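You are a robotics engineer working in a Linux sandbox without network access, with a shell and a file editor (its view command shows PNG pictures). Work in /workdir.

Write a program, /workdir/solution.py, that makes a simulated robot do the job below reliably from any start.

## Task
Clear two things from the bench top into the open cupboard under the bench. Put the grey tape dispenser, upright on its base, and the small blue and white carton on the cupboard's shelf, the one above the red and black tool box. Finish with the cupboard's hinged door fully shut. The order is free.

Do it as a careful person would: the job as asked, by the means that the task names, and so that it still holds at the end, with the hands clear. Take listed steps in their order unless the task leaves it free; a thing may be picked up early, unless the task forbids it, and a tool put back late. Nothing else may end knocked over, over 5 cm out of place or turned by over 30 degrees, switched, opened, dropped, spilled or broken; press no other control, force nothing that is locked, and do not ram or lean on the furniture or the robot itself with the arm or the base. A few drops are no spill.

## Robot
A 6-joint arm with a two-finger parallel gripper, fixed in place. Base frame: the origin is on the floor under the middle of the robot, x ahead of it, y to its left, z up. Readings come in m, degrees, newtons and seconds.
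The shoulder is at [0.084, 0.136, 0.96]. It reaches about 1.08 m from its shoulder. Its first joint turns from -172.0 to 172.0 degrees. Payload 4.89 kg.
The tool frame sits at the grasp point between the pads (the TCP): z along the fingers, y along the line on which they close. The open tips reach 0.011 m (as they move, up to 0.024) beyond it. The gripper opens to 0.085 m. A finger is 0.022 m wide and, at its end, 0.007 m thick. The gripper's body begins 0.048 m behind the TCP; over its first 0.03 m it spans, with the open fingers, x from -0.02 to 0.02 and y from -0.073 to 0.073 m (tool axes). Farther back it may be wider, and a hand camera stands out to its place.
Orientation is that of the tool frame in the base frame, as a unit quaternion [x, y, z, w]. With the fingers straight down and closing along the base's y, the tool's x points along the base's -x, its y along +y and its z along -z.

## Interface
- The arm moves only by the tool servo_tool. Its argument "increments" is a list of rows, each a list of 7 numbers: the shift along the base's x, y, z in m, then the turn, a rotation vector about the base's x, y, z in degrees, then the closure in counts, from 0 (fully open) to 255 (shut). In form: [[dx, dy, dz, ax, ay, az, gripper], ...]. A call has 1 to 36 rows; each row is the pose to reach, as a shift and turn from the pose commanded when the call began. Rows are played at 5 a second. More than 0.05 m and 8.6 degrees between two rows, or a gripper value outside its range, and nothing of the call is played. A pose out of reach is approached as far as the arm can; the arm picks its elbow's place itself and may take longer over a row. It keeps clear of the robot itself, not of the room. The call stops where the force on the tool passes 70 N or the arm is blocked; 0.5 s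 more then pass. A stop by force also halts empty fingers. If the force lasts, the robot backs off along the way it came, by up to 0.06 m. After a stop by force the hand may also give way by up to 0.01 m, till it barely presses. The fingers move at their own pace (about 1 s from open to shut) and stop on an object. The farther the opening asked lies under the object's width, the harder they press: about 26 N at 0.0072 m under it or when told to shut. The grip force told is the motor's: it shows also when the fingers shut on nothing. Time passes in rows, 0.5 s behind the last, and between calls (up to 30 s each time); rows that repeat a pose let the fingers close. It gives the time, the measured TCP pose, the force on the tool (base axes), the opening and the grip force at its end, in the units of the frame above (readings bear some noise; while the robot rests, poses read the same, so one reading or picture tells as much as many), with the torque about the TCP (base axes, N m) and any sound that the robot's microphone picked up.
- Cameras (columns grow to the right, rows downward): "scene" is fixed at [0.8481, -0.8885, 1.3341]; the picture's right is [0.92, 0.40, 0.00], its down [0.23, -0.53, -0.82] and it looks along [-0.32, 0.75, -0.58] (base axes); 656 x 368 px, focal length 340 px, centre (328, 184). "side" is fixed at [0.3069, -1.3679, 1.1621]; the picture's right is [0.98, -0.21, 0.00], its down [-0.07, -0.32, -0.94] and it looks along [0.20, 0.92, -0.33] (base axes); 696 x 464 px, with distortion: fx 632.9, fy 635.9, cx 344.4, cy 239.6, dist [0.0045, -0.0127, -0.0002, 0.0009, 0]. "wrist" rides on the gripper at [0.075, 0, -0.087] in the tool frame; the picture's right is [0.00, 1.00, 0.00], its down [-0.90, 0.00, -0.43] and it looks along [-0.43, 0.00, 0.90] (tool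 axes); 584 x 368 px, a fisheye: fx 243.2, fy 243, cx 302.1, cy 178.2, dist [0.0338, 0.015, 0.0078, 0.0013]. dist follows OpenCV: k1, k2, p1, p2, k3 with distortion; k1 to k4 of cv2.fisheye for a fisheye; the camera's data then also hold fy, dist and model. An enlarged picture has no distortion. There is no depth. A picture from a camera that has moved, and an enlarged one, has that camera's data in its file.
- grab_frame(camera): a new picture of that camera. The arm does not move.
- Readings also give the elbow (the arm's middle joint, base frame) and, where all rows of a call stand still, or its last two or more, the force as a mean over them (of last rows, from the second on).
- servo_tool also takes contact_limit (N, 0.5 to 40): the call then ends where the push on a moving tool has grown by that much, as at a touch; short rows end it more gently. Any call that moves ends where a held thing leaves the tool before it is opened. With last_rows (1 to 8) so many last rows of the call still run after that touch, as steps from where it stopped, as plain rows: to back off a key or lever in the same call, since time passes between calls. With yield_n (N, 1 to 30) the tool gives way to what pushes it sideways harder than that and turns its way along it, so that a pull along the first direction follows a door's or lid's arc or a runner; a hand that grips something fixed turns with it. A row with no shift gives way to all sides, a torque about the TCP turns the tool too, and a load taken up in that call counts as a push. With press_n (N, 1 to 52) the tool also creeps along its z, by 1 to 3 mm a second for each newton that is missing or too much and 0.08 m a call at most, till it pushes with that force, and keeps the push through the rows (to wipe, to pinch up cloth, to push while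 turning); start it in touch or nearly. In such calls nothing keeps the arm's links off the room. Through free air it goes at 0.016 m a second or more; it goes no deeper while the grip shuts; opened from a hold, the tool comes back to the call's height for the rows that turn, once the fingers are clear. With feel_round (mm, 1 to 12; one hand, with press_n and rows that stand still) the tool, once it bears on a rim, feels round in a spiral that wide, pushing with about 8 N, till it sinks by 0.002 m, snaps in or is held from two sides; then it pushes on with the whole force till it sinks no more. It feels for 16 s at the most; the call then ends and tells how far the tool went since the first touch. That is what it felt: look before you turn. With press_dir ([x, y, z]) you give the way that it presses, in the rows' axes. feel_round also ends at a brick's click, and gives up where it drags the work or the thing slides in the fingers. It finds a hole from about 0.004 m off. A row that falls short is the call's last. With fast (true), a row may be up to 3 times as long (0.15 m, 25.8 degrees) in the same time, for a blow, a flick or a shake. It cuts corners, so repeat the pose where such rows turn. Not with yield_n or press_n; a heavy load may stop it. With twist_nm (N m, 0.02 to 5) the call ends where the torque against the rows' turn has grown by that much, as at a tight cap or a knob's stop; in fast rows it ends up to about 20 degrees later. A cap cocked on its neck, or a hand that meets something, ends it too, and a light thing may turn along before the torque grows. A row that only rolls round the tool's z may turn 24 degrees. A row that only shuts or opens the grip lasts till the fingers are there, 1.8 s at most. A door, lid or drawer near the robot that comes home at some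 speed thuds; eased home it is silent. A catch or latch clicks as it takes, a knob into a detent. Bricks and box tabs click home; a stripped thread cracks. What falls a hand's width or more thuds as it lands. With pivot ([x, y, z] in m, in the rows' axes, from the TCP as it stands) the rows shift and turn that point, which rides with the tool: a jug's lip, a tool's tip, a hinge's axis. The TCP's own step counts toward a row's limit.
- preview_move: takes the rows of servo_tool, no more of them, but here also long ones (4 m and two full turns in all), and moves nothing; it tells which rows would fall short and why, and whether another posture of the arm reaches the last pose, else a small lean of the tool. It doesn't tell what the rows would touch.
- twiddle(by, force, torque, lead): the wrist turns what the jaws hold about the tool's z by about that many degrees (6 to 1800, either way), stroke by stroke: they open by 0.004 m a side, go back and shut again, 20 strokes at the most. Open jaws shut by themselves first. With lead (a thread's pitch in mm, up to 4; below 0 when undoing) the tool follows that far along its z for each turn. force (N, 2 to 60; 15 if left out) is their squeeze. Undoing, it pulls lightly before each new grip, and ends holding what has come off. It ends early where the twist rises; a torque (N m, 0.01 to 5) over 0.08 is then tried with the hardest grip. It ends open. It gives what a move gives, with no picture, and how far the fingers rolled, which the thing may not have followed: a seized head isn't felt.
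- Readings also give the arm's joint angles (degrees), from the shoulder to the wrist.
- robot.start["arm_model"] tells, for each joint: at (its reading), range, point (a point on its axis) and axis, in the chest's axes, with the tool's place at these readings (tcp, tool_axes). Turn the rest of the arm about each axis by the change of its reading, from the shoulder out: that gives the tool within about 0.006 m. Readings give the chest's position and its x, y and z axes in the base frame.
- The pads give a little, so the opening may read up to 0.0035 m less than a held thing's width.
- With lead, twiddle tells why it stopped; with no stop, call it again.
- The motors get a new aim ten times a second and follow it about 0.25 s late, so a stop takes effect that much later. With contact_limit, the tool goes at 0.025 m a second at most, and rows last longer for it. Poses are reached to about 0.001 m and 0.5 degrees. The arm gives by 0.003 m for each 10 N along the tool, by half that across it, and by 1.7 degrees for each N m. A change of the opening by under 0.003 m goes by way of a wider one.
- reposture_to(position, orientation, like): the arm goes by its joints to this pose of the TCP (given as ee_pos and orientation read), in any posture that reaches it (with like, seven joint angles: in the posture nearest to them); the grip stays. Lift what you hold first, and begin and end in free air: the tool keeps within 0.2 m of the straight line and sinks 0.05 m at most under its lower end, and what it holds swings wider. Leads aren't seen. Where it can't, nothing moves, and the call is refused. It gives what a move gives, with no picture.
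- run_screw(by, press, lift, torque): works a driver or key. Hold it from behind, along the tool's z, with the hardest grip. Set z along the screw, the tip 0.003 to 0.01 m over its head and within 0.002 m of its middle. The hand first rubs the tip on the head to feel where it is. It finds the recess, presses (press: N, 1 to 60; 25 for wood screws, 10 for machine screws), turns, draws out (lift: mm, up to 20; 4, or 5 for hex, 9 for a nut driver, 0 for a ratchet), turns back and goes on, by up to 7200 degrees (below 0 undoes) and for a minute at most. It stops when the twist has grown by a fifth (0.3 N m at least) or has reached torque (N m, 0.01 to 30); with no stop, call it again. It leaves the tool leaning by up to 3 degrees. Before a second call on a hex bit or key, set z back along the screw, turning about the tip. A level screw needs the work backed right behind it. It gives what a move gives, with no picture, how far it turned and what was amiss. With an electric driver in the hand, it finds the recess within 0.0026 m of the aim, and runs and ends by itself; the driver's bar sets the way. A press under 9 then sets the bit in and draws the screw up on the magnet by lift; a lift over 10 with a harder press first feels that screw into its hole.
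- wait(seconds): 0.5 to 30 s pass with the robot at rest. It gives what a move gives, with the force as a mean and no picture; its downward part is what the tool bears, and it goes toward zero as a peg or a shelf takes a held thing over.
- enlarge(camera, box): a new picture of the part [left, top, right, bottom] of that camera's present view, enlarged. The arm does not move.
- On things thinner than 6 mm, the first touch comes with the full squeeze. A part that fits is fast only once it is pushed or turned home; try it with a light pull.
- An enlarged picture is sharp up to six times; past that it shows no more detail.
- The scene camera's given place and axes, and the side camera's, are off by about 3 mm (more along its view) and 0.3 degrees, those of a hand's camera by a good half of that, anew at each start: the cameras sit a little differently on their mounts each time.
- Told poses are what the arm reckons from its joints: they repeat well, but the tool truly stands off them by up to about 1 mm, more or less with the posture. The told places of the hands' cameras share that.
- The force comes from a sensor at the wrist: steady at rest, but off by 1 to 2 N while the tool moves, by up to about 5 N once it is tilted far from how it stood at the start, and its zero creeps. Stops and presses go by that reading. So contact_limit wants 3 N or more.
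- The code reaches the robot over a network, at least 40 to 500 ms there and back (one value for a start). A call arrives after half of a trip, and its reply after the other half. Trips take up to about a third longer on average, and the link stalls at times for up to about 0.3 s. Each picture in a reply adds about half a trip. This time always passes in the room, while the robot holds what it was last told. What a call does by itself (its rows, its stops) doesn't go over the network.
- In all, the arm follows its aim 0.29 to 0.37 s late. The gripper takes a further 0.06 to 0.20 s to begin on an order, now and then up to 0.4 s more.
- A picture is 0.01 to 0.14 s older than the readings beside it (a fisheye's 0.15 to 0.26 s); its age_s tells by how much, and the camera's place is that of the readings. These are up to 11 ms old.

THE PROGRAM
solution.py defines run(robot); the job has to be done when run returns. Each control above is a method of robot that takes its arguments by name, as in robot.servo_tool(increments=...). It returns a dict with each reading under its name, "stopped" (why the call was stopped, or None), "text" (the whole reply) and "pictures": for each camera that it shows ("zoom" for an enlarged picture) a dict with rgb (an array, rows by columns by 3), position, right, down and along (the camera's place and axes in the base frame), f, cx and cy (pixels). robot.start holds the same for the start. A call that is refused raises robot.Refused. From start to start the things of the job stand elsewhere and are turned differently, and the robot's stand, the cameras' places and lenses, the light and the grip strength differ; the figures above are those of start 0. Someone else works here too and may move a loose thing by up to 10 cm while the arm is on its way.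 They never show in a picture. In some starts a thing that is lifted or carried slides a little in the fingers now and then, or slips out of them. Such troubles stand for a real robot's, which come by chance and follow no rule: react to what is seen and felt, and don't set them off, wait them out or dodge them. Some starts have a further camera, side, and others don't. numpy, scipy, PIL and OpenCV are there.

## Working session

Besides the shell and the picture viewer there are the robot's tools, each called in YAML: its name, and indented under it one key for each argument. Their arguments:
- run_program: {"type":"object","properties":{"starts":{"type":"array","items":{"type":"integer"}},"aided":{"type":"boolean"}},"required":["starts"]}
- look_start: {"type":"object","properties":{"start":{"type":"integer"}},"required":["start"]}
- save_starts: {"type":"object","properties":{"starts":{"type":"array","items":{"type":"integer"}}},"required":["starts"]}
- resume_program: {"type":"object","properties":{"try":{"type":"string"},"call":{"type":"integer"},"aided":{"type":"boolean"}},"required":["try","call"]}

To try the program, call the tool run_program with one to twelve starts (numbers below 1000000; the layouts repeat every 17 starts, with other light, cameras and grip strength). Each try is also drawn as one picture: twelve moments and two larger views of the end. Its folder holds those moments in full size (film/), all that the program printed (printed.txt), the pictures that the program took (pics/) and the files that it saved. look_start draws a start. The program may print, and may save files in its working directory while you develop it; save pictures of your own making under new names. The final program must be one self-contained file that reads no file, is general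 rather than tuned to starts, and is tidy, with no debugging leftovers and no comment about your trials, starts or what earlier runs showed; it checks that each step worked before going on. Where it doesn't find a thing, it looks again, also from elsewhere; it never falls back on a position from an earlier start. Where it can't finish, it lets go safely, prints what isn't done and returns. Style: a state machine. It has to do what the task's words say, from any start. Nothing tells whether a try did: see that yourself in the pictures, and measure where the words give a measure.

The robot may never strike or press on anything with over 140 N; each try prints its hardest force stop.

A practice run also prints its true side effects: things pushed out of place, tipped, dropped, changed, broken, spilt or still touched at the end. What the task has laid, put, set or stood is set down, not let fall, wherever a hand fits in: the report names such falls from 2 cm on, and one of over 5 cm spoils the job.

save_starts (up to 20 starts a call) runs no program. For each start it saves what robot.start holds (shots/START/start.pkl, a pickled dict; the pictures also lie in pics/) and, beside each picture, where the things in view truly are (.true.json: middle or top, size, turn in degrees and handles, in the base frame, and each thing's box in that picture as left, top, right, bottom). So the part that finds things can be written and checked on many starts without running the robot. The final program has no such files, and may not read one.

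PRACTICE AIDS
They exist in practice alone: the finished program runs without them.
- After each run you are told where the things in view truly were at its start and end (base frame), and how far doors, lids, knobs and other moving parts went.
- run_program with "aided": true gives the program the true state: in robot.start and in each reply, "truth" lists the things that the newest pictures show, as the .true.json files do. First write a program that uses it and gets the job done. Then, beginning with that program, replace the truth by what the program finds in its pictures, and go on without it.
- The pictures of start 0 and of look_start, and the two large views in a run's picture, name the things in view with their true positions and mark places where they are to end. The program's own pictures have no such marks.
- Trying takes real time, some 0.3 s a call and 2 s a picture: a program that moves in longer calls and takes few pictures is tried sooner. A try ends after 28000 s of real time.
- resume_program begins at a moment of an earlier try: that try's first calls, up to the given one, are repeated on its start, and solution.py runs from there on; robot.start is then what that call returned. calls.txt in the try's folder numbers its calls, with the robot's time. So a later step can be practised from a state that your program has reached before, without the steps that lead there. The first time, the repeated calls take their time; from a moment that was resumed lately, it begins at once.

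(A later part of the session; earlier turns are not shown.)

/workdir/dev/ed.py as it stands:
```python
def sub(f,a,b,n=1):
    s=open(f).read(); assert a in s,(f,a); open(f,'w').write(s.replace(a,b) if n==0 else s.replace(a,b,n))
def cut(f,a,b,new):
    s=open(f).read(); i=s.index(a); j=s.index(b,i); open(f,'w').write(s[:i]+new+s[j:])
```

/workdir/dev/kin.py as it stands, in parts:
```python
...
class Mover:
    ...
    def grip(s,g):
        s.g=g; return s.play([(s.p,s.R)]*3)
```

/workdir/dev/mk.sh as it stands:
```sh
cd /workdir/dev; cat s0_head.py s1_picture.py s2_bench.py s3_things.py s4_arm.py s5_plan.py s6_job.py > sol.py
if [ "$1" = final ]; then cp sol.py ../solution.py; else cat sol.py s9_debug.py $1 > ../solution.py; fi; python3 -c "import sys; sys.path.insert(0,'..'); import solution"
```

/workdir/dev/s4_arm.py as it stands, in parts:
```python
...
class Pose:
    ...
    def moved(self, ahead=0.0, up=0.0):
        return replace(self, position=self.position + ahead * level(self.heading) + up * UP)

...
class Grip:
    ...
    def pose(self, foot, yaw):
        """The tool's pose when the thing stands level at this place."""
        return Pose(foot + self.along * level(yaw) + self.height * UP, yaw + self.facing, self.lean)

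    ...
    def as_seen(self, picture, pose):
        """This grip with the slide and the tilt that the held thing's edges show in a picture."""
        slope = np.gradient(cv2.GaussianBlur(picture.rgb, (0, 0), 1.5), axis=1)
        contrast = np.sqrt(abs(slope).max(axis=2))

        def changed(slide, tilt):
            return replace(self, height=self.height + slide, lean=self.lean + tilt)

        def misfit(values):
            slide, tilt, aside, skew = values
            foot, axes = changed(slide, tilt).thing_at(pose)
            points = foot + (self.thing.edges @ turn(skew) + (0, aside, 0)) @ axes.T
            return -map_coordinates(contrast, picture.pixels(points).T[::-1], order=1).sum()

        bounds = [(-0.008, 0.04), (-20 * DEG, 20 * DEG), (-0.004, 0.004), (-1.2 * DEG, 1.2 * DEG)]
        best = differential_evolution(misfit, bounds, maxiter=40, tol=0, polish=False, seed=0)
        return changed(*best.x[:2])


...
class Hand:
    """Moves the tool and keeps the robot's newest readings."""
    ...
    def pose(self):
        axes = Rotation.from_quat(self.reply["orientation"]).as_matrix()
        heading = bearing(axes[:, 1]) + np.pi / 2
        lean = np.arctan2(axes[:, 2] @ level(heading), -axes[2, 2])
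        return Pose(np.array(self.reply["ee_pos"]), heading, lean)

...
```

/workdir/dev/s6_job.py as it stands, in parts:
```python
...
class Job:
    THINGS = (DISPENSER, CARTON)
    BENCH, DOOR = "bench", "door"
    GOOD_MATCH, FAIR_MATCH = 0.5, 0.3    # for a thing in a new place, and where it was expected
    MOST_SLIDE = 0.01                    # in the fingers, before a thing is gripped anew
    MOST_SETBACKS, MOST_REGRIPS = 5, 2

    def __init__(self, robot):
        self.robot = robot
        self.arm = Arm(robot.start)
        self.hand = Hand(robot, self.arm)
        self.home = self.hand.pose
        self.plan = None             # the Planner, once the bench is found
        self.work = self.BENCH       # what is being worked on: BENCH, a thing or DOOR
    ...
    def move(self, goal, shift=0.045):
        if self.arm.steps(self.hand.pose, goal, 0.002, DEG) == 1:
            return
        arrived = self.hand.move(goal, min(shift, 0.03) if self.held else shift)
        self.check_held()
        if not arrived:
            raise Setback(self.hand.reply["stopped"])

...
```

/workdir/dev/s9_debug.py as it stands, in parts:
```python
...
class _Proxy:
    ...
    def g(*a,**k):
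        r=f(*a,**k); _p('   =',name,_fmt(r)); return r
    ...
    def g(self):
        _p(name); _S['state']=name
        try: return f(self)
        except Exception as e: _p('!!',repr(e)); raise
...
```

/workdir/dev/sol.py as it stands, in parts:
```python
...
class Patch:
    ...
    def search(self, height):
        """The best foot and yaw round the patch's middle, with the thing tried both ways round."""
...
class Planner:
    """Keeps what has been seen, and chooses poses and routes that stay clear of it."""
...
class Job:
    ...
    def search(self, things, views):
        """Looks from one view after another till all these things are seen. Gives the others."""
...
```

run_program:
  starts: [55,53,15,6,54,58,59,60]
  aided: true

```text
start 55: the program ran to its end; ended at 314 s after 121 calls; force stops 0; side effects: none; picture: runs/016_start55/film.png
truly, at the start (base frame, m): tape dispenser middle [0.514, 0.175, 0.796], turned -57.0 degrees; bench cupboard shelf top [0.894, 0.081, 0.408], turned -45.0 degrees; spare parts carton middle [0.399, 0.53, 0.777], turned 68.0 degrees; bench cupboard door middle [0.732, -0.408, 0.408], turned to 90.0 degrees (shut 0.0, open 110.0); charging plug middle [0.709, 0.243, 0.763], turned -45.0 degrees; charging cable middle [0.746, 0.161, 0.763]; phone with a flat battery middle [0.75, 0.382, 0.764], turned 135.0 degrees
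truly, at the end (base frame, m): tape dispenser middle [0.899, -0.014, 0.444], turned -135.0 degrees; spare parts carton middle [0.795, 0.093, 0.425], turned 44.0 degrees; bench cupboard door middle [0.745, -0.067, 0.408], turned to -0.0 degrees (shut 0.0, open 110.0); charging cable middle [0.746, 0.161, 0.763]
truly, parts that move: bench cupboard door turns from 0 (shut) to 110 (open) degrees: 90 at the start, -0 to 90 on the way, -0 at the end; warming plate key slides from 0 (shut) to 2 (open) mm: -0 at the start, -0 to -0 on the way, -0 at the end; right tool box catch turns from 0 (shut) to 100 (open) degrees: 0 at the start, 0 to 0 on the way, 0 at the end; tool box lid turns from 0 (shut) to 105 (open) degrees: -0 at the start, -0 to -0 on the way, -0 at the end; left tool box catch turns from 0 (shut) to 100 (open) degrees: 0 at the start, 0 to 0 on the way, 0 at the end; pedal bin lid turns from 0 (shut) to 94 (open) degrees: -0 at the start, -0 to -0 on the way, -0 at the end
CARRY_TO_EDGE: the tape dispenser slipped
Done.

start 53: the program ran to its end; ended at 269 s after 98 calls; force stops 0; side effects: none; picture: runs/016_start53/film.png
truly, at the start (base frame, m): tape dispenser middle [0.658, 0.414, 0.796], turned 64.0 degrees; bench cupboard shelf top [0.965, 0.152, 0.408], turned -45.0 degrees; spare parts carton middle [0.529, 0.621, 0.777], turned -6.0 degrees; bench cupboard door middle [0.803, -0.337, 0.408], turned to 90.0 degrees (shut 0.0, open 110.0)
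truly, at the end (base frame, m): tape dispenser middle [0.972, 0.059, 0.444], turned 45.0 degrees; spare parts carton middle [0.865, 0.163, 0.425], turned 45.0 degrees; bench cupboard door middle [0.815, 0.004, 0.408], turned to -0.0 degrees (shut 0.0, open 110.0); charging cable middle [0.816, 0.232, 0.763]
truly, parts that move: bench cupboard door turns from 0 (shut) to 110 (open) degrees: 90 at the start, -0 to 90 on the way, -0 at the end; warming plate key slides from 0 (shut) to 2 (open) mm: -0 at the start, -0 to -0 on the way, -0 at the end; tool box lid turns from 0 (shut) to 105 (open) degrees: -0 at the start, -0 to -0 on the way, -0 at the end; pedal bin lid turns from 0 (shut) to 94 (open) degrees: -0 at the start, -0 to -0 on the way, -0 at the end
Done.

start 15: the program ran to its end; ended at 300 s after 116 calls; force stops 0; side effects: none; picture: runs/016_start15/film.png
truly, at the start (base frame, m): tape dispenser middle [0.197, 0.649, 0.796], turned 102.0 degrees; bench cupboard shelf top [0.575, 0.74, 0.408], turned 0.0 degrees; spare parts carton middle [0.019, 0.719, 0.777], turned 33.0 degrees; bench cupboard door middle [0.806, 0.279, 0.408], turned to 90.0 degrees (shut 0.0, open 110.0); charging plug middle [0.33, 0.723, 0.763], turned 0.0 degrees; charging cable middle [0.413, 0.691, 0.763]; phone with a flat battery middle [0.26, 0.85, 0.764], turned 180.0 degrees; spare battery middle [0.19, 0.865, 0.763], turned 0.0 degrees; spare battery middle [0.125, 0.865, 0.763], turned 0.0 degrees
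truly, at the end (base frame, m): tape dispenser middle [0.645, 0.68, 0.444], turned 90.0 degrees; spare parts carton middle [0.495, 0.677, 0.425], turned -90.0 degrees; bench cupboard door middle [0.574, 0.529, 0.408], turned to -0.0 degrees (shut 0.0, open 110.0); charging cable middle [0.413, 0.691, 0.763]
truly, parts that move: bench cupboard door turns from 0 (shut) to 110 (open) degrees: 90 at the start, -0 to 90 on the way, -0 at the end; warming plate key slides from 0 (shut) to 2 (open) mm: -0 at the start, -0 to -0 on the way, -0 at the end; tool box lid turns from 0 (shut) to 105 (open) degrees: -0 at the start, -0 to -0 on the way, -0 at the end; pedal bin lid turns from 0 (shut) to 94 (open) degrees: -0 at the start, -0 to -0 on the way, -0 at the end
CARRY_TO_EDGE: the carton has slid in the fingers
Done.

start 6: the program ran to its end; ended at 274 s after 109 calls; force stops 0; side effects: none; picture: runs/016_start6/film.png
truly, at the start (base frame, m): tape dispenser middle [0.622, 0.384, 0.796], turned -114.0 degrees; bench cupboard shelf top [0.93, 0.117, 0.408], turned -45.0 degrees; spare parts carton middle [0.438, 0.577, 0.777], turned -44.0 degrees; bench cupboard door middle [0.767, -0.373, 0.408], turned to 90.0 degrees (shut 0.0, open 110.0); charging plug middle [0.745, 0.278, 0.763], turned -45.0 degrees; charging cable middle [0.781, 0.197, 0.763]; phone with a flat battery middle [0.785, 0.417, 0.764], turned 135.0 degrees; spare battery middle [0.746, 0.477, 0.763], turned -45.0 degrees; spare battery middle [0.7, 0.523, 0.763], turned -45.0 degrees; spare battery middle [0.654, 0.569, 0.763], turned -45.0 degrees
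truly, at the end (base frame, m): tape dispenser middle [0.937, 0.023, 0.444], turned -135.0 degrees; bench cupboard shelf top [0.93, 0.117, 0.408], turned -45.0 degrees; spare parts carton middle [0.832, 0.13, 0.425], turned -136.0 degrees; bench cupboard door middle [0.78, -0.032, 0.408], turned to -0.0 degrees (shut 0.0, open 110.0); charging cable middle [0.781, 0.197, 0.763]
truly, parts that move: bench cupboard door turns from 0 (shut) to 110 (open) degrees: 90 at the start, -0 to 90 on the way, -0 at the end; warming plate key slides from 0 (shut) to 2 (open) mm: -0 at the start, -0 to -0 on the way, -0 at the end; right tool box catch turns from 0 (shut) to 100 (open) degrees: 0 at the start, 0 to 0 on the way, 0 at the end; tool box lid turns from 0 (shut) to 105 (open) degrees: -0 at the start, -0 to -0 on the way, -0 at the end; left tool box catch turns from 0 (shut) to 100 (open) degrees: 0 at the start, 0 to 0 on the way, 0 at the end; pedal bin lid turns from 0 (shut) to 94 (open) degrees: -0 at the start, -0 to -0 on the way, -0 at the end
CARRY_TO_EDGE: the tape dispenser slipped
Done.

start 54: the program ran to its end; ended at 293 s after 99 calls; force stops 0; side effects: none; picture: runs/016_start54/film.png
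truly, at the start (base frame, m): tape dispenser middle [0.623, 0.347, 0.796], turned 128.0 degrees; bench cupboard shelf top [0.894, 0.081, 0.408], turned -45.0 degrees; spare parts carton middle [0.303, 0.434, 0.777], turned 71.0 degrees; bench cupboard door middle [0.732, -0.408, 0.408], turned to 90.0 degrees (shut 0.0, open 110.0)
truly, at the end (base frame, m): tape dispenser middle [0.901, -0.013, 0.444], turned -135.0 degrees; bench cupboard shelf top [0.894, 0.081, 0.408], turned -45.0 degrees; spare parts carton middle [0.795, 0.092, 0.425], turned -135.0 degrees; bench cupboard door middle [0.745, -0.067, 0.408], turned to -0.0 degrees (shut 0.0, open 110.0); charging cable middle [0.746, 0.161, 0.763]
truly, parts that move: bench cupboard door turns from 0 (shut) to 110 (open) degrees: 90 at the start, -0 to 90 on the way, -0 at the end; warming plate key slides from 0 (shut) to 2 (open) mm: -0 at the start, -0 to -0 on the way, -0 at the end; tool box lid turns from 0 (shut) to 105 (open) degrees: -0 at the start, -0 to -0 on the way, -0 at the end; left tool box catch turns from 0 (shut) to 100 (open) degrees: 0 at the start, 0 to 0 on the way, 0 at the end; pedal bin lid turns from 0 (shut) to 94 (open) degrees: -0 at the start, -0 to -0 on the way, -0 at the end
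LIFT: the carton slipped
Done.

start 58: the program ran to its end; ended at 287 s after 96 calls; force stops 0; side effects: none; picture: runs/016_start58/film.png
truly, at the start (base frame, m): tape dispenser middle [0.423, 0.358, 0.796], turned 128.0 degrees; bench cupboard shelf top [0.894, 0.152, 0.408], turned -45.0 degrees; spare parts carton middle [0.436, 0.538, 0.777], turned -22.0 degrees; bench cupboard door middle [0.732, -0.337, 0.408], turned to 90.0 degrees (shut 0.0, open 110.0); spare battery middle [0.618, 0.605, 0.763], turned -45.0 degrees; spare battery middle [0.664, 0.559, 0.763], turned -45.0 degrees; spare battery middle [0.71, 0.513, 0.763], turned -45.0 degrees; charging plug middle [0.709, 0.314, 0.763], turned -45.0 degrees; phone with a flat battery middle [0.749, 0.453, 0.764], turned 135.0 degrees
truly, at the end (base frame, m): tape dispenser middle [0.902, 0.057, 0.444], turned -135.0 degrees; spare parts carton middle [0.765, 0.135, 0.425], turned -135.0 degrees; bench cupboard door middle [0.745, 0.004, 0.408], turned to -0.0 degrees (shut 0.0, open 110.0); charging cable middle [0.746, 0.232, 0.763]
truly, parts that move: bench cupboard door turns from 0 (shut) to 110 (open) degrees: 90 at the start, -0 to 90 on the way, -0 at the end; warming plate key slides from 0 (shut) to 2 (open) mm: -0 at the start, -0 to -0 on the way, -0 at the end; tool box lid turns from 0 (shut) to 105 (open) degrees: -0 at the start, -0 to -0 on the way, -0 at the end; pedal bin lid turns from 0 (shut) to 94 (open) degrees: -0 at the start, -0 to -0 on the way, -0 at the end
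Done.

start 59: the program ran to its end; ended at 327 s after 115 calls; force stops 0; side effects: none; picture: runs/016_start59/film.png
truly, at the start (base frame, m): tape dispenser middle [0.523, 0.512, 0.796], turned -97.0 degrees; bench cupboard shelf top [0.93, 0.187, 0.408], turned -45.0 degrees; spare parts carton middle [0.351, 0.598, 0.777], turned -173.0 degrees; bench cupboard door middle [0.767, -0.302, 0.408], turned to 90.0 degrees (shut 0.0, open 110.0); charging cable middle [0.781, 0.267, 0.763]; phone with a flat battery middle [0.785, 0.488, 0.764], turned 135.0 degrees; bench charger middle [0.955, 0.233, 0.777], turned -45.0 degrees
truly, at the end (base frame, m): tape dispenser middle [0.936, 0.094, 0.444], turned -135.0 degrees; bench cupboard shelf top [0.93, 0.187, 0.408], turned -45.0 degrees; spare parts carton middle [0.83, 0.201, 0.425], turned -135.0 degrees; bench cupboard door middle [0.78, 0.039, 0.408], turned to -0.0 degrees (shut 0.0, open 110.0); charging cable middle [0.781, 0.267, 0.763]
truly, parts that move: bench cupboard door turns from 0 (shut) to 110 (open) degrees: 90 at the start, -0 to 90 on the way, -0 at the end; warming plate key slides from 0 (shut) to 2 (open) mm: -0 at the start, -0 to -0 on the way, -0 at the end; tool box lid turns from 0 (shut) to 105 (open) degrees: -0 at the start, -0 to -0 on the way, -0 at the end; left tool box catch turns from 0 (shut) to 100 (open) degrees: 0 at the start, 0 to 0 on the way, 0 at the end; pedal bin lid turns from 0 (shut) to 94 (open) degrees: -0 at the start, -0 to -0 on the way, -0 at the end
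CARRY_TO_EDGE: the carton slipped
Done.

start 60: the program ran to its end; ended at 245 s after 93 calls; force stops 0; side effects: none; picture: runs/016_start60/film.png
truly, at the start (base frame, m): tape dispenser middle [0.257, 0.572, 0.796], turned -57.0 degrees; bench cupboard shelf top [0.575, 0.74, 0.408], turned 0.0 degrees; spare parts carton middle [0.124, 0.627, 0.777], turned -3.0 degrees; bench cupboard door middle [0.806, 0.279, 0.408], turned to 90.0 degrees (shut 0.0, open 110.0)
truly, at the end (base frame, m): tape dispenser middle [0.649, 0.676, 0.444], turned -90.0 degrees; bench cupboard shelf top [0.575, 0.74, 0.408], turned 0.0 degrees; spare parts carton middle [0.499, 0.677, 0.425], turned -90.0 degrees; bench cupboard door middle [0.574, 0.529, 0.408], turned to -0.0 degrees (shut 0.0, open 110.0); charging cable middle [0.413, 0.691, 0.763]
truly, parts that move: bench cupboard door turns from 0 (shut) to 110 (open) degrees: 90 at the start, -0 to 90 on the way, -0 at the end; warming plate key slides from 0 (shut) to 2 (open) mm: -0 at the start, -0 to -0 on the way, -0 at the end; right tool box catch turns from 0 (shut) to 100 (open) degrees: 0 at the start, 0 to 0 on the way, 0 at the end; tool box lid turns from 0 (shut) to 105 (open) degrees: -0 at the start, -0 to -0 on the way, -0 at the end; left tool box catch turns from 0 (shut) to 100 (open) degrees: 0 at the start, 0 to 0 on the way, 0 at the end; pedal bin lid turns from 0 (shut) to 94 (open) degrees: -0 at the start, -0 to -0 on the way, -0 at the end
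Done.
```

```bash
cd /workdir/runs; cat > ../dev/sl.py <<'E'
import glob,re,sys
for f in sorted(glob.glob('/workdir/runs/'+sys.argv[1]+'/log.txt')):
    seq=[]; out=[]
    for l in open(f):
        m=re.search(r't([\d.]+) r(\d+).* w([\d.]+) g([\d.]+).*<(tape|spar) rel \[\s*(-?\d+)\s+(-?\d+)\s+(-?\d+)\] tilt (\d+)',l)
        if m and float(m[4])>10 and float(m[3])>.01: seq.append((m[5],float(m[1]),int(m[6]),int(m[8]),int(m[9]),float(m[4])))
        elif re.search(r' w[\d.]+ g',l) and seq:
            dz=seq[0][3]-min(s[3] for s in seq); tl=max(s[4] for s in seq); left='left the tool' in l
            if dz>7 or left: out.append(f"{seq[0][0]} g{seq[0][5]:.0f} "+' '.join(f"{s[1]-seq[0][1]:.0f}s:({s[3]-seq[0][3]},{s[4]})" for s in seq)+(' OUT' if left else ''))
            seq=[]
    for o in out: print(f[14:-8],o[:200])
E
python3 ../dev/sl.py '016*'; grep -n -A24 'CARRY_TO_EDGE' 016_start15/log.txt | grep -B7 -A9 PUT_BACK | cut -c1-200; echo; tac 016_start58/log.txt | grep -m1 -B20 -A5 CARRY_TO_EDGE | tac | cut -c1-200
```

```text
016_start15 spar g35 0s:(0,0) 2s:(1,1) 9s:(-9,5) 12s:(-9,5) 19s:(-9,6) 26s:(-8,3)
016_start15 spar g36 0s:(0,0) 2s:(0,0) 9s:(-3,2) 12s:(-3,2) 16s:(-3,2) 20s:(-9,5) 23s:(-8,4) 27s:(-9,4) 32s:(-8,5) 34s:(-8,4) 38s:(-8,2)
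016_start53 spar g34 0s:(0,0) 2s:(0,3) 8s:(0,3) 14s:(0,3) 20s:(-2,5) 23s:(-3,5) 26s:(-5,7) 31s:(-11,12) 34s:(-11,12) 38s:(-12,12) 42s:(-11,12) 45s:(-11,12) 50s:(-8,0)
016_start54 tape g43 0s:(0,0) 3s:(0,0) 10s:(0,0) 18s:(-1,0) 23s:(-7,3) 28s:(-7,3) 30s:(-9,4) 34s:(-8,0) 38s:(-8,0) 42s:(-8,0) 45s:(-8,0)
016_start55 tape g44 0s:(0,0) 2s:(0,0) OUT
016_start55 tape g44 0s:(0,2) 3s:(1,1) 5s:(0,2) 10s:(-7,6) 15s:(-9,8) 17s:(-9,9) 21s:(-7,1) 26s:(-6,1) 29s:(-7,0) 32s:(-7,0)
016_start59 spar g36 0s:(0,0) 2s:(0,0) OUT
016_start59 spar g36 0s:(0,0) 2s:(1,0) 9s:(0,0) 16s:(1,0) 19s:(1,0) 23s:(-4,2) 27s:(-4,2) 30s:(-8,4) 34s:(-8,4) 39s:(-7,4) 42s:(-8,3) 46s:(-7,0)
016_start6 tape g29 0s:(0,0) 2s:(0,0) OUT
016_start6 tape g29 0s:(0,0) 2s:(0,0) 7s:(-5,5) 10s:(-2,4) 14s:(-2,4) 18s:(-7,1) 20s:(-8,0) 23s:(-8,0) 28s:(-8,0) 31s:(-7,1) 34s:(-8,0)
51-FIND_THINGS
52-  42 t93.9 r9  [0.606 0.382 0.538] F[0.4, 2.1, 2.0] w0.0851 g0.1   
--
70:CARRY_TO_EDGE
71-  57 t134.0 r32  [0.515 0.581 0.835] F[0.3, 2.1, 1.9] w0.0549 g35.1    <spar rel [  5   0 -18] tilt 5 yaw 1 z 0.795>
72-  59 pic#13  <spar rel [  5   0 -18] tilt 5 yaw 1 z 0.795>
73-   = as_seen facing 180 along 0.0050 h 0.0385 lean 37.1
74-PUT_BACK
75-  60 t136.8 r3  [0.515 0.581 0.848] F[0.0, 2.0, 1.0] w0.0549 g35.0    <spar rel [  5   0 -18] tilt 5 yaw 1 z 0.808>
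76-  61 t143.9 r32  [0.023 0.722 0.853] F[2.0, 0.4, -2.1] w0.0549 g34.5    <spar rel [  5   0 -18] tilt 6 yaw -0 z 0.813>
77-  62 t150.3 r36 12 [0.024 0.722 0.798] F[1.6, 0.4, -1.5] w0.0549 g35.1 stopped in row 29: the force on the tool changed by as much    <spar rel [  5   0 -17] tilt 3 yaw -0 z 0.761>
78-  63 t152.5 r8  [0.024 0.722 0.798] F[1.7, 0.3, -1.3] w0.0848 g0.1    <spar rel [  5   0 -21] tilt 0 yaw -0 z 0.76>
79-  64 t154.8 r8  [0.023 0.722 0.853] F[1.4, 0.3, -1.1] w0.0848 g0.2    <spar rel [  4   1 -76] tilt 0 yaw -0 z 0.76>
80-FIND_THINGS
81-  65 t156.5 r5  [0.023 0.722 0.901] F[1.2, 0.7, -1.7] w0.0848 g0.0   
82-  66 t163.6 r32  [0.057 0.589 1.04 ] F[0.2, 1.8, 1.1] w0.0848 g0.1   
83-  68 pic#14 

  57 pic#12  <spar rel [ 6 -1 -8] tilt 0 yaw -0 z 0.76>
   = is_ready True
  58 t165.0 r8  [0.441 0.535 0.785] F[2.2, 0.7, 0.5] w0.055 g25.4    <spar rel [ 6  1 -7] tilt 0 yaw 1 z 0.76>
LIFT
  59 t167.4 r8  [0.441 0.535 0.834] F[1.7, 0.6, -0.5] w0.055 g25.1    <spar rel [ 7  0 -8] tilt 0 yaw 1 z 0.809>
CARRY_TO_EDGE
  60 t174.3 r30  [0.74  0.081 0.835] F[-1.4, -0.1, -0.4] w0.055 g25.1    <spar rel [ 7 -1 -7] tilt 1 yaw 1 z 0.81>
  62 pic#13  <spar rel [ 7 -1 -8] tilt 1 yaw 1 z 0.809>
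   = as_seen facing 180 along 0.0050 h 0.0241 lean 41.3
CARRY_TO_SHELF
  63 t180.3 r14  [ 0.662 -0.124  0.834] F[-1.1, 0.0, -0.4] w0.055 g25.4    <spar rel [ 6  0 -7] tilt 0 yaw 0 z 0.809>
  64 t184.6 r17  [ 0.662 -0.124  0.538] F[-1.2, -0.1, 0.2] w0.055 g24.9    <spar rel [ 6  0 -7] tilt 1 yaw 0 z 0.513>
  65 t187.9 r12  [0.69  0.059 0.508] F[-1.4, -0.5, -0.5] w0.055 g24.6    <spar rel [ 7  0 -7] tilt 1 yaw 1 z 0.483>
  67 pic#14  <spar rel [ 7  0 -7] tilt 1 yaw 1 z 0.483>
   = as_seen facing 180 along 0.0050 h 0.0229 lean 42.7
   = find_thing tape dispenser [0.9   0.056 0.408] yaw -134.0 match 0.89
SET_DOWN
  68 t192.4 r5  [0.662 0.032 0.509] F[-1.0, -0.1, -0.5] w0.055 g25.3    <spar rel [ 6  0 -7] tilt 4 yaw -0 z 0.481>
  69 t197.4 r21 10 [0.726 0.096 0.459] F[-2.1, -0.4, -0.4] w0.055 g25.3    <spar rel [ 7  0 -7] tilt 4 yaw 0 z 0.431>
  70 t200.3 r10 10 [0.761 0.13  0.454] F[-1.6, -0.1, -0.3] w0.055 g24.7    <spar rel [ 7  0 -7] tilt 4 yaw 1 z 0.426>
  71 t203.9 r17 12 [0.761 0.13  0.435] F[-1.3, 0.7, 3.3] w0.055 g25.0 stopped in row 14: the force on the tool changed by as much    <spar rel [ 7  0 -7] tilt 3 yaw -0 z 0.408>
  72 t207.0 r8  [0.76  0.13  0.435] F[-1.4, 0.1, 0.6] w0.0851 g0.0    <spar rel [  7   0 -10] tilt 0 yaw -0 z 0.408>
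  73 t208.9 r5  [0.762 0.129 0.453] F[-1.2, -0.6, 0.5] w0.0851 g0.0    <spar rel [  7   2 -28] tilt 0 yaw -0 z 0.408>
  74 t211.4 r8  [0.726 0.096 0.459] F[-0.9, -0.1, 0.3] w0.0851 g0.1    <spar rel [ 56   0 -34] tilt 0 yaw 0 z 0.408>
  75 t214.7 r12  [0.662 0.031 0.509] F[-1.4, 0.0, 0.3] w0.0851 g0.1   
CHECK_SHELF
```

```bash
cd /workdir/dev; python3 - <<'E'
from ed import *
sub('s4_arm.py',"        return changed(*best.x[:2])","        return changed(max(best.x[0], 0), best.x[1])")
sub('s6_job.py',"MOST_REGRIPS = 5, 2","MOST_REGRIPS = 6, 2")
E
cat > p6.py <<'E'
# practice: grip badly (as after a long slide) and/or come in too low, to exercise the reactions
_pl=Planner.place; _done=set()
def _pl2(self,grip,tried):
    way=_pl(self,grip,tried)
    if _S['mode']==0 and _S['state']=='SET_DOWN' and grip.thing not in _done:
        _done.add(grip.thing); return [way[0]]+[p.moved(up=-.04) for p in way[1:]]
    return way
Planner.place=_pl2
_sf=Hand.set_fingers
def _sf2(self,c):
    if _S['mode']==1 and c==255 and _S['state']=='GRASP': self.move(self.pose.moved(up=.022),.01)
    _sf(self,c)
Hand.set_fingers=_sf2
_run2=run
def run(robot):
    t=[t for t in robot.start['truth'] if t['name']=='tape dispenser'][0]
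    _S['mode']=int(t['yaw']>0); Job.MOST_REGRIPS=0
    _run2(robot)
E
bash mk.sh p6.py
```

```text
(no output)
```

run_program:
  starts: [56,60,32,20]
  aided: true

```text
start 56: the program ran to its end; ended at 322 s after 132 calls; force stops 0; side effects: none; picture: runs/017_start56/film.png
truly, at the start (base frame, m): tape dispenser middle [0.612, 0.363, 0.796], turned -133.0 degrees; bench cupboard shelf top [0.894, 0.152, 0.408], turned -45.0 degrees; spare parts carton middle [0.287, 0.573, 0.777], turned -64.0 degrees; bench cupboard door middle [0.732, -0.337, 0.408], turned to 90.0 degrees (shut 0.0, open 110.0); charging cable middle [0.746, 0.232, 0.763]
truly, at the end (base frame, m): tape dispenser middle [0.905, 0.065, 0.444], turned -135.0 degrees; bench cupboard shelf top [0.894, 0.152, 0.408], turned -45.0 degrees; spare parts carton middle [0.75, 0.122, 0.425], turned -134.0 degrees; bench cupboard door middle [0.745, 0.004, 0.408], turned to -0.0 degrees (shut 0.0, open 110.0); charging cable middle [0.746, 0.232, 0.763]
truly, parts that move: bench cupboard door turns from 0 (shut) to 110 (open) degrees: 90 at the start, -0 to 90 on the way, -0 at the end; warming plate key slides from 0 (shut) to 2 (open) mm: -0 at the start, -0 to -0 on the way, -0 at the end; tool box lid turns from 0 (shut) to 105 (open) degrees: -0 at the start, -0 to -0 on the way, -0 at the end; left tool box catch turns from 0 (shut) to 100 (open) degrees: 0 at the start, 0 to 0 on the way, 0 at the end; pedal bin lid turns from 0 (shut) to 94 (open) degrees: -0 at the start, -0 to -0 on the way, -0 at the end
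CHECK_SHELF: the tape dispenser is not seen standing on the shelf
Done.

start 60: the program ran to its end; ended at 318 s after 132 calls; force stops 0; side effects: none; picture: runs/017_start60/film.png
truly, at the start (base frame, m): tape dispenser middle [0.257, 0.572, 0.796], turned -57.0 degrees; bench cupboard shelf top [0.575, 0.74, 0.408], turned 0.0 degrees; spare parts carton middle [0.124, 0.627, 0.777], turned -3.0 degrees; bench cupboard door middle [0.806, 0.279, 0.408], turned to 90.0 degrees (shut 0.0, open 110.0)
truly, at the end (base frame, m): tape dispenser middle [0.649, 0.679, 0.444], turned -90.0 degrees; bench cupboard shelf top [0.575, 0.74, 0.408], turned 0.0 degrees; spare parts carton middle [0.499, 0.615, 0.425], turned -90.0 degrees; bench cupboard door middle [0.574, 0.529, 0.408], turned to -0.0 degrees (shut 0.0, open 110.0); charging cable middle [0.413, 0.691, 0.763]
truly, parts that move: bench cupboard door turns from 0 (shut) to 110 (open) degrees: 90 at the start, -0 to 90 on the way, -0 at the end; warming plate key slides from 0 (shut) to 2 (open) mm: -0 at the start, -0 to -0 on the way, -0 at the end; right tool box catch turns from 0 (shut) to 100 (open) degrees: 0 at the start, 0 to 0 on the way, 0 at the end; tool box lid turns from 0 (shut) to 105 (open) degrees: -0 at the start, -0 to -0 on the way, -0 at the end; left tool box catch turns from 0 (shut) to 100 (open) degrees: 0 at the start, 0 to 0 on the way, 0 at the end; pedal bin lid turns from 0 (shut) to 94 (open) degrees: -0 at the start, -0 to -0 on the way, -0 at the end
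CHECK_SHELF: the tape dispenser is not seen standing on the shelf
Done.

start 32: the program ran to its end; ended at 265 s after 102 calls; force stops 0; side effects: none; picture: runs/017_start32/film.png
truly, at the start (base frame, m): tape dispenser middle [0.197, 0.649, 0.796], turned 102.0 degrees; bench cupboard shelf top [0.575, 0.74, 0.408], turned 0.0 degrees; spare parts carton middle [0.019, 0.719, 0.777], turned 33.0 degrees; bench cupboard door middle [0.806, 0.279, 0.408], turned to 90.0 degrees (shut 0.0, open 110.0); charging plug middle [0.33, 0.723, 0.763], turned 0.0 degrees; charging cable middle [0.413, 0.691, 0.763]; phone with a flat battery middle [0.26, 0.85, 0.764], turned 180.0 degrees
truly, at the end (base frame, m): tape dispenser middle [0.649, 0.665, 0.444], turned 89.0 degrees; spare parts carton middle [0.499, 0.638, 0.425], turned -90.0 degrees; bench cupboard door middle [0.574, 0.529, 0.408], turned to -0.0 degrees (shut 0.0, open 110.0); charging cable middle [0.413, 0.691, 0.763]
truly, parts that move: bench cupboard door turns from 0 (shut) to 110 (open) degrees: 90 at the start, -0 to 90 on the way, -0 at the end; warming plate key slides from 0 (shut) to 2 (open) mm: -0 at the start, -0 to -0 on the way, -0 at the end; right tool box catch turns from 0 (shut) to 100 (open) degrees: 0 at the start, 0 to 0 on the way, 0 at the end; tool box lid turns from 0 (shut) to 105 (open) degrees: -0 at the start, -0 to -0 on the way, -0 at the end; left tool box catch turns from 0 (shut) to 100 (open) degrees: 0 at the start, 0 to 0 on the way, 0 at the end; pedal bin lid turns from 0 (shut) to 94 (open) degrees: -0 at the start, -0 to -0 on the way, -0 at the end
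Done.

start 20: the program ran to its end; ended at 299 s after 103 calls; force stops 0; side effects: none; picture: runs/017_start20/film.png
truly, at the start (base frame, m): tape dispenser middle [0.623, 0.347, 0.796], turned 128.0 degrees; bench cupboard shelf top [0.894, 0.082, 0.408], turned -45.0 degrees; spare parts carton middle [0.302, 0.434, 0.777], turned 71.0 degrees; bench cupboard door middle [0.732, -0.408, 0.408], turned to 90.0 degrees (shut 0.0, open 110.0); charging cable middle [0.746, 0.162, 0.763]; charging plug middle [0.709, 0.243, 0.763], turned -45.0 degrees
truly, at the end (base frame, m): tape dispenser middle [0.892, -0.02, 0.444], turned -135.0 degrees; bench cupboard shelf top [0.894, 0.082, 0.408], turned -45.0 degrees; spare parts carton middle [0.795, 0.094, 0.425], turned -135.0 degrees; bench cupboard door middle [0.745, -0.067, 0.408], turned to -0.0 degrees (shut 0.0, open 110.0); charging cable middle [0.746, 0.162, 0.763]
truly, parts that move: bench cupboard door turns from 0 (shut) to 110 (open) degrees: 90 at the start, -0 to 90 on the way, -0 at the end; warming plate key slides from 0 (shut) to 2 (open) mm: -0 at the start, -0 to -0 on the way, -0 at the end; right tool box catch turns from 0 (shut) to 100 (open) degrees: 0 at the start, 0 to 0 on the way, 0 at the end; tool box lid turns from 0 (shut) to 105 (open) degrees: -0 at the start, -0 to -0 on the way, -0 at the end; left tool box catch turns from 0 (shut) to 100 (open) degrees: 0 at the start, 0 to 0 on the way, 0 at the end; pedal bin lid turns from 0 (shut) to 94 (open) degrees: -0 at the start, -0 to -0 on the way, -0 at the end
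Done.
```

```bash
cd /workdir/runs; for s in 56 32; do echo == $s; grep -B3 -A6 '^SET_DOWN' 017_start$s/log.txt | grep -v find_thing | sed 's/: the force on the tool changed by as much//' | cut -c1-170; done
```

```text
== 56
  30 t67.1 r9  [ 0.786 -0.054  0.52 ] F[-0.8, -1.5, -6.3] w0.058 g25.4    <tape rel [21  0  3] tilt 0 yaw -1 z 0.487>
  32 pic#8  <tape rel [20  0  3] tilt 0 yaw -1 z 0.487>
   = as_seen facing 180 along 0.0180 h 0.0377 lean 43.7
SET_DOWN
  33 t74.5 r26 10 [0.841 0.002 0.441] F[0.0, -1.4, -5.8] w0.058 g25.4 stopped in row 25    <tape rel [21  0  3] tilt 0 yaw 0 z 0.408>
  34 t76.1 r7 12 [0.842 0.002 0.441] F[1.1, 1.1, -1.5] w0.058 g26.2 stopped in row 5 a   <tape rel [21  0  3] tilt 0 yaw -0 z 0.408>
  35 t79.3 r8  [0.842 0.002 0.441] F[-0.3, -1.8, 0.3] w0.0848 g0.0    <tape rel [21  0  3] tilt 0 yaw 0 z 0.408>
  36 t82.9 r14  [ 0.786 -0.054  0.52 ] F[0.0, -1.4, 0.4] w0.0848 g0.1   
CHECK_SHELF
  37 t84.7 r5  [0.767 0.026 0.533] F[-0.5, -1.8, 0.1] w0.0848 g0.1   
--
  70 t149.7 r6  [ 0.786 -0.054  0.516] F[-0.9, -1.5, -6.1] w0.058 g25.5    <tape rel [28  0  3] tilt 0 yaw -0 z 0.483>
  72 pic#16  <tape rel [27  0  3] tilt 0 yaw -0 z 0.483>
   = as_seen facing 180 along 0.0180 h 0.0348 lean 45.5
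SET_DOWN
  73 t152.8 r3  [ 0.786 -0.054  0.519] F[-0.6, -1.6, -5.5] w0.058 g25.3    <tape rel [27  0  5] tilt 4 yaw 0 z 0.483>
  74 t157.8 r21 10 [0.849 0.01  0.469] F[-1.0, -1.2, -5.6] w0.058 g25.9    <tape rel [27  0  5] tilt 4 yaw -0 z 0.433>
  75 t160.8 r11 10 [0.884 0.045 0.464] F[-1.1, -1.9, -5.4] w0.058 g25.4    <tape rel [27  0  5] tilt 4 yaw -0 z 0.427>
  76 t164.8 r18 12 [0.885 0.045 0.44 ] F[0.4, -1.3, -4.0] w0.058 g25.8 stopped in row 17    <tape rel [28  0  4] tilt 0 yaw 0 z 0.408>
  77 t167.8 r8  [0.885 0.045 0.441] F[-0.9, -1.5, 0.0] w0.0852 g0.1    <tape rel [28  0  3] tilt 0 yaw 0 z 0.408>
  78 t169.5 r5  [0.885 0.045 0.463] F[-0.8, -1.8, 0.1] w0.0852 g0.0    <tape rel [ 28   0 -19] tilt 0 yaw 0 z 0.408>
--
  106 pic#22  <spar rel [ 7  0 -7] tilt 0 yaw 1 z 0.491>
   = as_seen facing 180 along 0.0050 h 0.0289 lean 42.3
SET_DOWN
  107 t237.5 r3  [0.689 0.061 0.512] F[-0.7, -1.8, -0.5] w0.0553 g25.1    <spar rel [ 7  0 -7] tilt 0 yaw 1 z 0.488>
  108 t243.2 r26 10 [0.745 0.117 0.433] F[-1.2, -2.4, 1.0] w0.0553 g25.4 stopped in row 25    <spar rel [ 7  0 -7] tilt 0 yaw 0 z 0.408>
  109 t244.9 r6 12 [0.745 0.117 0.433] F[-1.1, -2.0, 1.1] w0.0553 g25.3 stopped in row 4 a   <spar rel [ 7  0 -7] tilt 0 yaw 0 z 0.408>
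  110 t247.7 r8  [0.745 0.117 0.433] F[-0.7, -1.8, 0.3] w0.0852 g0.1    <spar rel [ 7  0 -8] tilt 0 yaw 0 z 0.408>
  111 t251.3 r14  [0.689 0.061 0.512] F[-0.8, -1.8, 0.0] w0.0852 g0.1   
CHECK_SHELF
== 32
  36 t76.7 r11  [0.648 0.531 0.552] F[0.6, -1.1, -7.1] w0.058 g27.8    <tape rel [ -7   0 -25] tilt 4 yaw -0 z 0.486>
  38 pic#9  <tape rel [ -7   0 -25] tilt 4 yaw -0 z 0.486>
   = as_seen facing 0 along 0.0100 h 0.0619 lean 40.3
SET_DOWN
  39 t80.3 r3  [0.649 0.53  0.56 ] F[1.2, -1.3, -7.8] w0.058 g27.6    <tape rel [ -4   0 -25] tilt 9 yaw -0 z 0.488>
  40 t85.4 r21 10 [0.647 0.621 0.511] F[1.1, -1.0, -7.1] w0.058 g27.6    <tape rel [ -4   0 -26] tilt 9 yaw -0 z 0.438>
  41 t88.2 r10 10 [0.649 0.67  0.506] F[0.7, -1.0, -6.7] w0.058 g28.1    <tape rel [ -5   1 -26] tilt 9 yaw -1 z 0.433>
  42 t93.8 r36 12 [0.65  0.671 0.467] F[1.8, -1.4, -3.3] w0.058 g27.8 stopped in row 24    <tape rel [ -6   0 -23] tilt 0 yaw -1 z 0.408>
  43 t97.0 r8  [0.649 0.67  0.467] F[0.6, -0.5, -0.7] w0.0851 g0.0    <tape rel [ -5   0 -23] tilt 0 yaw -1 z 0.408>
  44 t99.0 r6  [0.649 0.671 0.505] F[1.1, -0.9, -1.5] w0.0851 g0.0    <tape rel [ -6   0 -61] tilt 0 yaw -1 z 0.408>
--
  73 pic#15  <spar rel [  7   0 -35] tilt 0 yaw -0 z 0.483>
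   = as_seen facing 180 along 0.0050 h 0.0532 lean 44.9
SET_DOWN
  74 t172.4 r3  [0.499 0.491 0.538] F[0.8, -0.8, -1.8] w0.0549 g26.5    <spar rel [  7   0 -35] tilt 0 yaw -0 z 0.485>
  75 t177.5 r21 10 [0.499 0.58  0.488] F[0.7, -1.1, -1.1] w0.0549 g27.0    <spar rel [  7   0 -34] tilt 0 yaw 0 z 0.436>
  76 t180.5 r11 10 [0.498 0.63  0.482] F[0.9, -1.5, -1.4] w0.0549 g26.9    <spar rel [  7   0 -34] tilt 0 yaw 0 z 0.43>
  77 t184.5 r31 12 [0.499 0.631 0.46 ] F[0.7, -1.3, 0.2] w0.0549 g26.4 stopped in row 16    <spar rel [  7   0 -34] tilt 0 yaw 0 z 0.408>
  78 t186.9 r8  [0.499 0.631 0.46 ] F[1.1, -0.9, -0.7] w0.0851 g0.0    <spar rel [  7   0 -35] tilt 0 yaw 0 z 0.408>
  79 t188.7 r5  [0.497 0.63  0.482] F[0.9, -1.3, -1.3] w0.0851 g0.0    <spar rel [  8  -2 -57] tilt 0 yaw 0 z 0.408>
```

```bash
cd /workdir/dev; bash mk.sh final; awk 'length>100' ../solution.py; python3 - <<'E'
import ast,re
s=open('/workdir/solution.py').read(); t=ast.parse(s); names=set()
for n in ast.walk(t):
    if isinstance(n,(ast.FunctionDef,ast.ClassDef)): names.add(n.name)
    elif isinstance(n,ast.alias): names.add(n.asname or n.name)
    elif isinstance(n,ast.Name) and isinstance(n.ctx,ast.Store): names.add(n.id)
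print('unused',[n for n in names if len(re.findall(r'\b'+n+r'\b',s))<2])
print(re.findall(r'.*\b(?:truth|open\(|pickle|trial|debug).*',s), len(s.splitlines()))
E
sed -n '/^class State/,$p' ../solution.py | sed -n '1,50p;88,140p;205,290p'
```

```text
unused []
[] 1242
class State(Enum):
    """The job's states; each value names the method of Job that does it and gives the next."""
    FIND_BENCH = "find_bench"
    FIND_THINGS = "find_things"
    APPROACH = "approach"
    GRASP = "grasp"
    LIFT = "lift"
    CARRY_TO_EDGE = "carry_to_edge"
    CARRY_TO_SHELF = "carry_to_shelf"
    SET_DOWN = "set_down"
    CHECK_SHELF = "check_shelf"
    SHUT_DOOR = "shut_door"
    CHECK_DOOR = "check_door"
    RECOVER = "recover"
    PUT_BACK = "put_back"
    FINISH = "finish"


class Job:
    THINGS = (DISPENSER, CARTON)
    BENCH, DOOR = "bench", "door"
    GOOD_MATCH, FAIR_MATCH = 0.5, 0.3    # for a thing in a new place, and where it was expected
    MOST_SLIDE = 0.01                    # in the fingers, before a thing is gripped anew
    MOST_SETBACKS, MOST_REGRIPS = 6, 2

    def __init__(self, robot):
        self.robot = robot
        self.arm = Arm(robot.start)
        self.hand = Hand(robot, self.arm)
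        self.home = self.hand.pose
        self.plan = None             # the Planner, once the bench is found
        self.work = self.BENCH       # what is being worked on: BENCH, a thing or DOOR
        self.setbacks = Counter()    # for each such piece of work
        self.regrips = Counter()     # for each thing
        self.grip = None             # how the thing is to be held
        self.held = None             # that grip, while the thing is in the fingers
        self.way_to_grasp = []       # the poses by which the open hand comes to that grip
        self.way_back = []           # the poses that lead back to where the thing was taken from
        self.places_tried = []       # on the shelf, with the present grip
        self.trail = []              # the poses by which the hand came in from free air
        self.door_felt_home = self.door_shut = False

    def run(self):
        state = State.FIND_BENCH
        while state:
            try:
                state = getattr(self, state.value)()
            except (Setback, self.robot.Refused) as setback:
                print(f"{state.name}: {setback}")
                self.setbacks[self.work] += 1
            self.trail.pop()

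    def let_go(self):
        """Opens the fingers, and notes where the thing that they held should now be."""
        if self.held:
            foot, axes = self.held.thing_at(self.hand.pose)
            foot[2] = board_height(self.hand.pose.position)
            if self.plan.is_over_board(foot):
                self.plan.seen[self.work] = Sighting(self.work, foot, bearing(axes[:, 0]))
        self.held = None
        self.hand.set_fingers(Hand.OPEN)
        if self.hand.opening < WIDE_OPEN - 0.005:
            raise Setback("the fingers did not open")

    def lower(self):
        """Lowers the held thing till the board under it bears it."""
        board = board_height(self.hand.pose.position)
        over = self.hand.pose.position[2] - self.grip.height - board
        borne = self.creep([self.hand.pose.moved(up=-over - 0.012)], 12, 0.002)
        if not borne or self.held.lowest(self.hand.pose) > board + 0.02:
            raise Setback(f"the {self.work.name} was not felt to come to rest")

    # ---- looking

    def spot(self, picture, thing):
        """Tells whether the picture shows the thing standing under the hand, and notes where."""
        board, earlier = board_height(self.hand.pose.position), self.plan.seen.get(thing)
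        hint = earlier.foot if earlier and board_height(earlier.foot) == board else None
        sighting = find_thing(picture, thing, board, self.plan.may_stand_at, hint)
        if sighting is None:
            return False
        expected = hint is not None and np.linalg.norm(sighting.foot - hint) < 0.015
        if sighting.match < (self.FAIR_MATCH if expected else self.GOOD_MATCH):
            return False
        self.plan.seen[thing] = sighting
        return True

    def search(self, things, views):
        """Looks from one view after another till all these things are seen. Gives the others."""
        for view in views:
            if not things:
                break
            self.travel(view)
            picture = self.hand.look()
            things = [thing for thing in things if not self.spot(picture, thing)]
        return things

    def look_at_held(self):
        """Notes how the thing now hangs in the fingers. Gives the picture of what lies round it."""
        picture = self.hand.look()
        self.check_held()
        self.held = self.grip.as_seen(picture, self.hand.pose)
        picture.leave_out(self.held.corners(self.hand.pose), 6)
                raise Setback(f"the {self.work.name} is not where it was")
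            self.grip, self.way_to_grasp = self.plan.grasp([self.work])
            if self.arm.steps(aim, self.way_to_grasp[-1], 0.012, 6 * DEG) == 1:
                return State.GRASP
        raise Setback(f"the {self.work.name} does not keep its place")

    def grasp(self):
        first, *others = self.way_to_grasp
        self.move(first)
        self.creep(others, 8)
        if np.linalg.norm(self.hand.pose.position - others[-1].position) > 0.006:
            raise Setback("the fingers met something on their way")
        if not self.grip.is_ready(self.hand.look(), self.hand.pose):
            raise Setback(f"the {self.work.name} is not between the fingers")
        self.hand.set_fingers(Hand.SHUT)
        if not self.hand.has(self.grip):
            raise Setback(f"the fingers did not close on the {self.work.name}'s sides")
        self.held, self.places_tried = self.grip, []
        del self.plan.seen[self.work]
        return State.LIFT

    def lift(self):
        in_cupboard = is_low(self.hand.pose.position)
        if not in_cupboard:
            self.trail = [self.hand.pose.at_least(self.plan.cruise(self.held))]
        self.way_back = list(self.trail)
        self.withdraw()
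        return State.CARRY_TO_SHELF if in_cupboard else State.CARRY_TO_EDGE

    def carry_to_edge(self):
        """Lets the thing leave the bench top only if it still sits well in the fingers."""
        self.travel(self.plan.at_edge(self.plan.cruise(self.held), self.grip.lean))
        self.look_at_held()
        slid = self.held.height - self.grip.height > self.MOST_SLIDE
        if slid and self.regrips[self.work] < self.MOST_REGRIPS:
            print(f"CARRY_TO_EDGE: the {self.work.name} has slid in the fingers")
            self.regrips[self.work] += 1
            return State.PUT_BACK
        return State.CARRY_TO_SHELF

    def carry_to_shelf(self):
        self.travel(self.plan.place(self.held, self.places_tried)[0])
        picture = self.look_at_held()
        for thing in self.on_shelf():  # it may have been moved meanwhile
            self.spot(picture, thing)
        return State.SET_DOWN

    def set_down(self):
        first, *others, place = self.plan.place(self.held, self.places_tried)
        self.places_tried.append(place)
        self.travel(first)
        if self.creep(others) and not self.is_over_board():
            raise Setback("something is in the way in the cupboard")
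        self.lower()
        self.let_go()
        self.withdraw()
        return State.CHECK_SHELF

    def check_shelf(self):
        for thing in self.search(self.on_shelf(), self.plan.shelf_views()):
            self.plan.seen[thing].match = 0.0
        if not self.is_stowed(self.work):
            raise Setback(f"the {self.work.name} is not seen standing on the shelf")
        return State.FIND_THINGS

    def shut_door(self):
        self.work = self.DOOR
        *arc, shut = self.plan.door_arc()
        self.travel(arc[0].moved(up=0.18))
        self.hand.set_fingers(Hand.SHUT)
        self.move(arc[0].moved(up=0.07))
        if self.creep(arc[:1], 8):
            raise Setback("the fingers met something beside the door")
        parts = np.array_split(arc, 1 + len(arc) // Hand.ROWS)
        swung = all(self.hand.play(part, contact_limit=20) for part in parts)
        stopped = swung and self.hand.feel(shut.moved(0.015), 15, 0.002)
        at_frame = np.linalg.norm(self.hand.pose.position - shut.position) < 0.012
        self.door_felt_home = stopped and at_frame
        pushed_to = wrap(self.hand.pose.heading - shut.heading)
        self.plan.bench = replace(self.plan.bench, door_angle=pushed_to)
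        away = self.hand.pose.moved(-0.08)
        self.trail = [away.moved(up=0.18), away]
        self.withdraw()
        return State.CHECK_DOOR

    def check_door(self):
```

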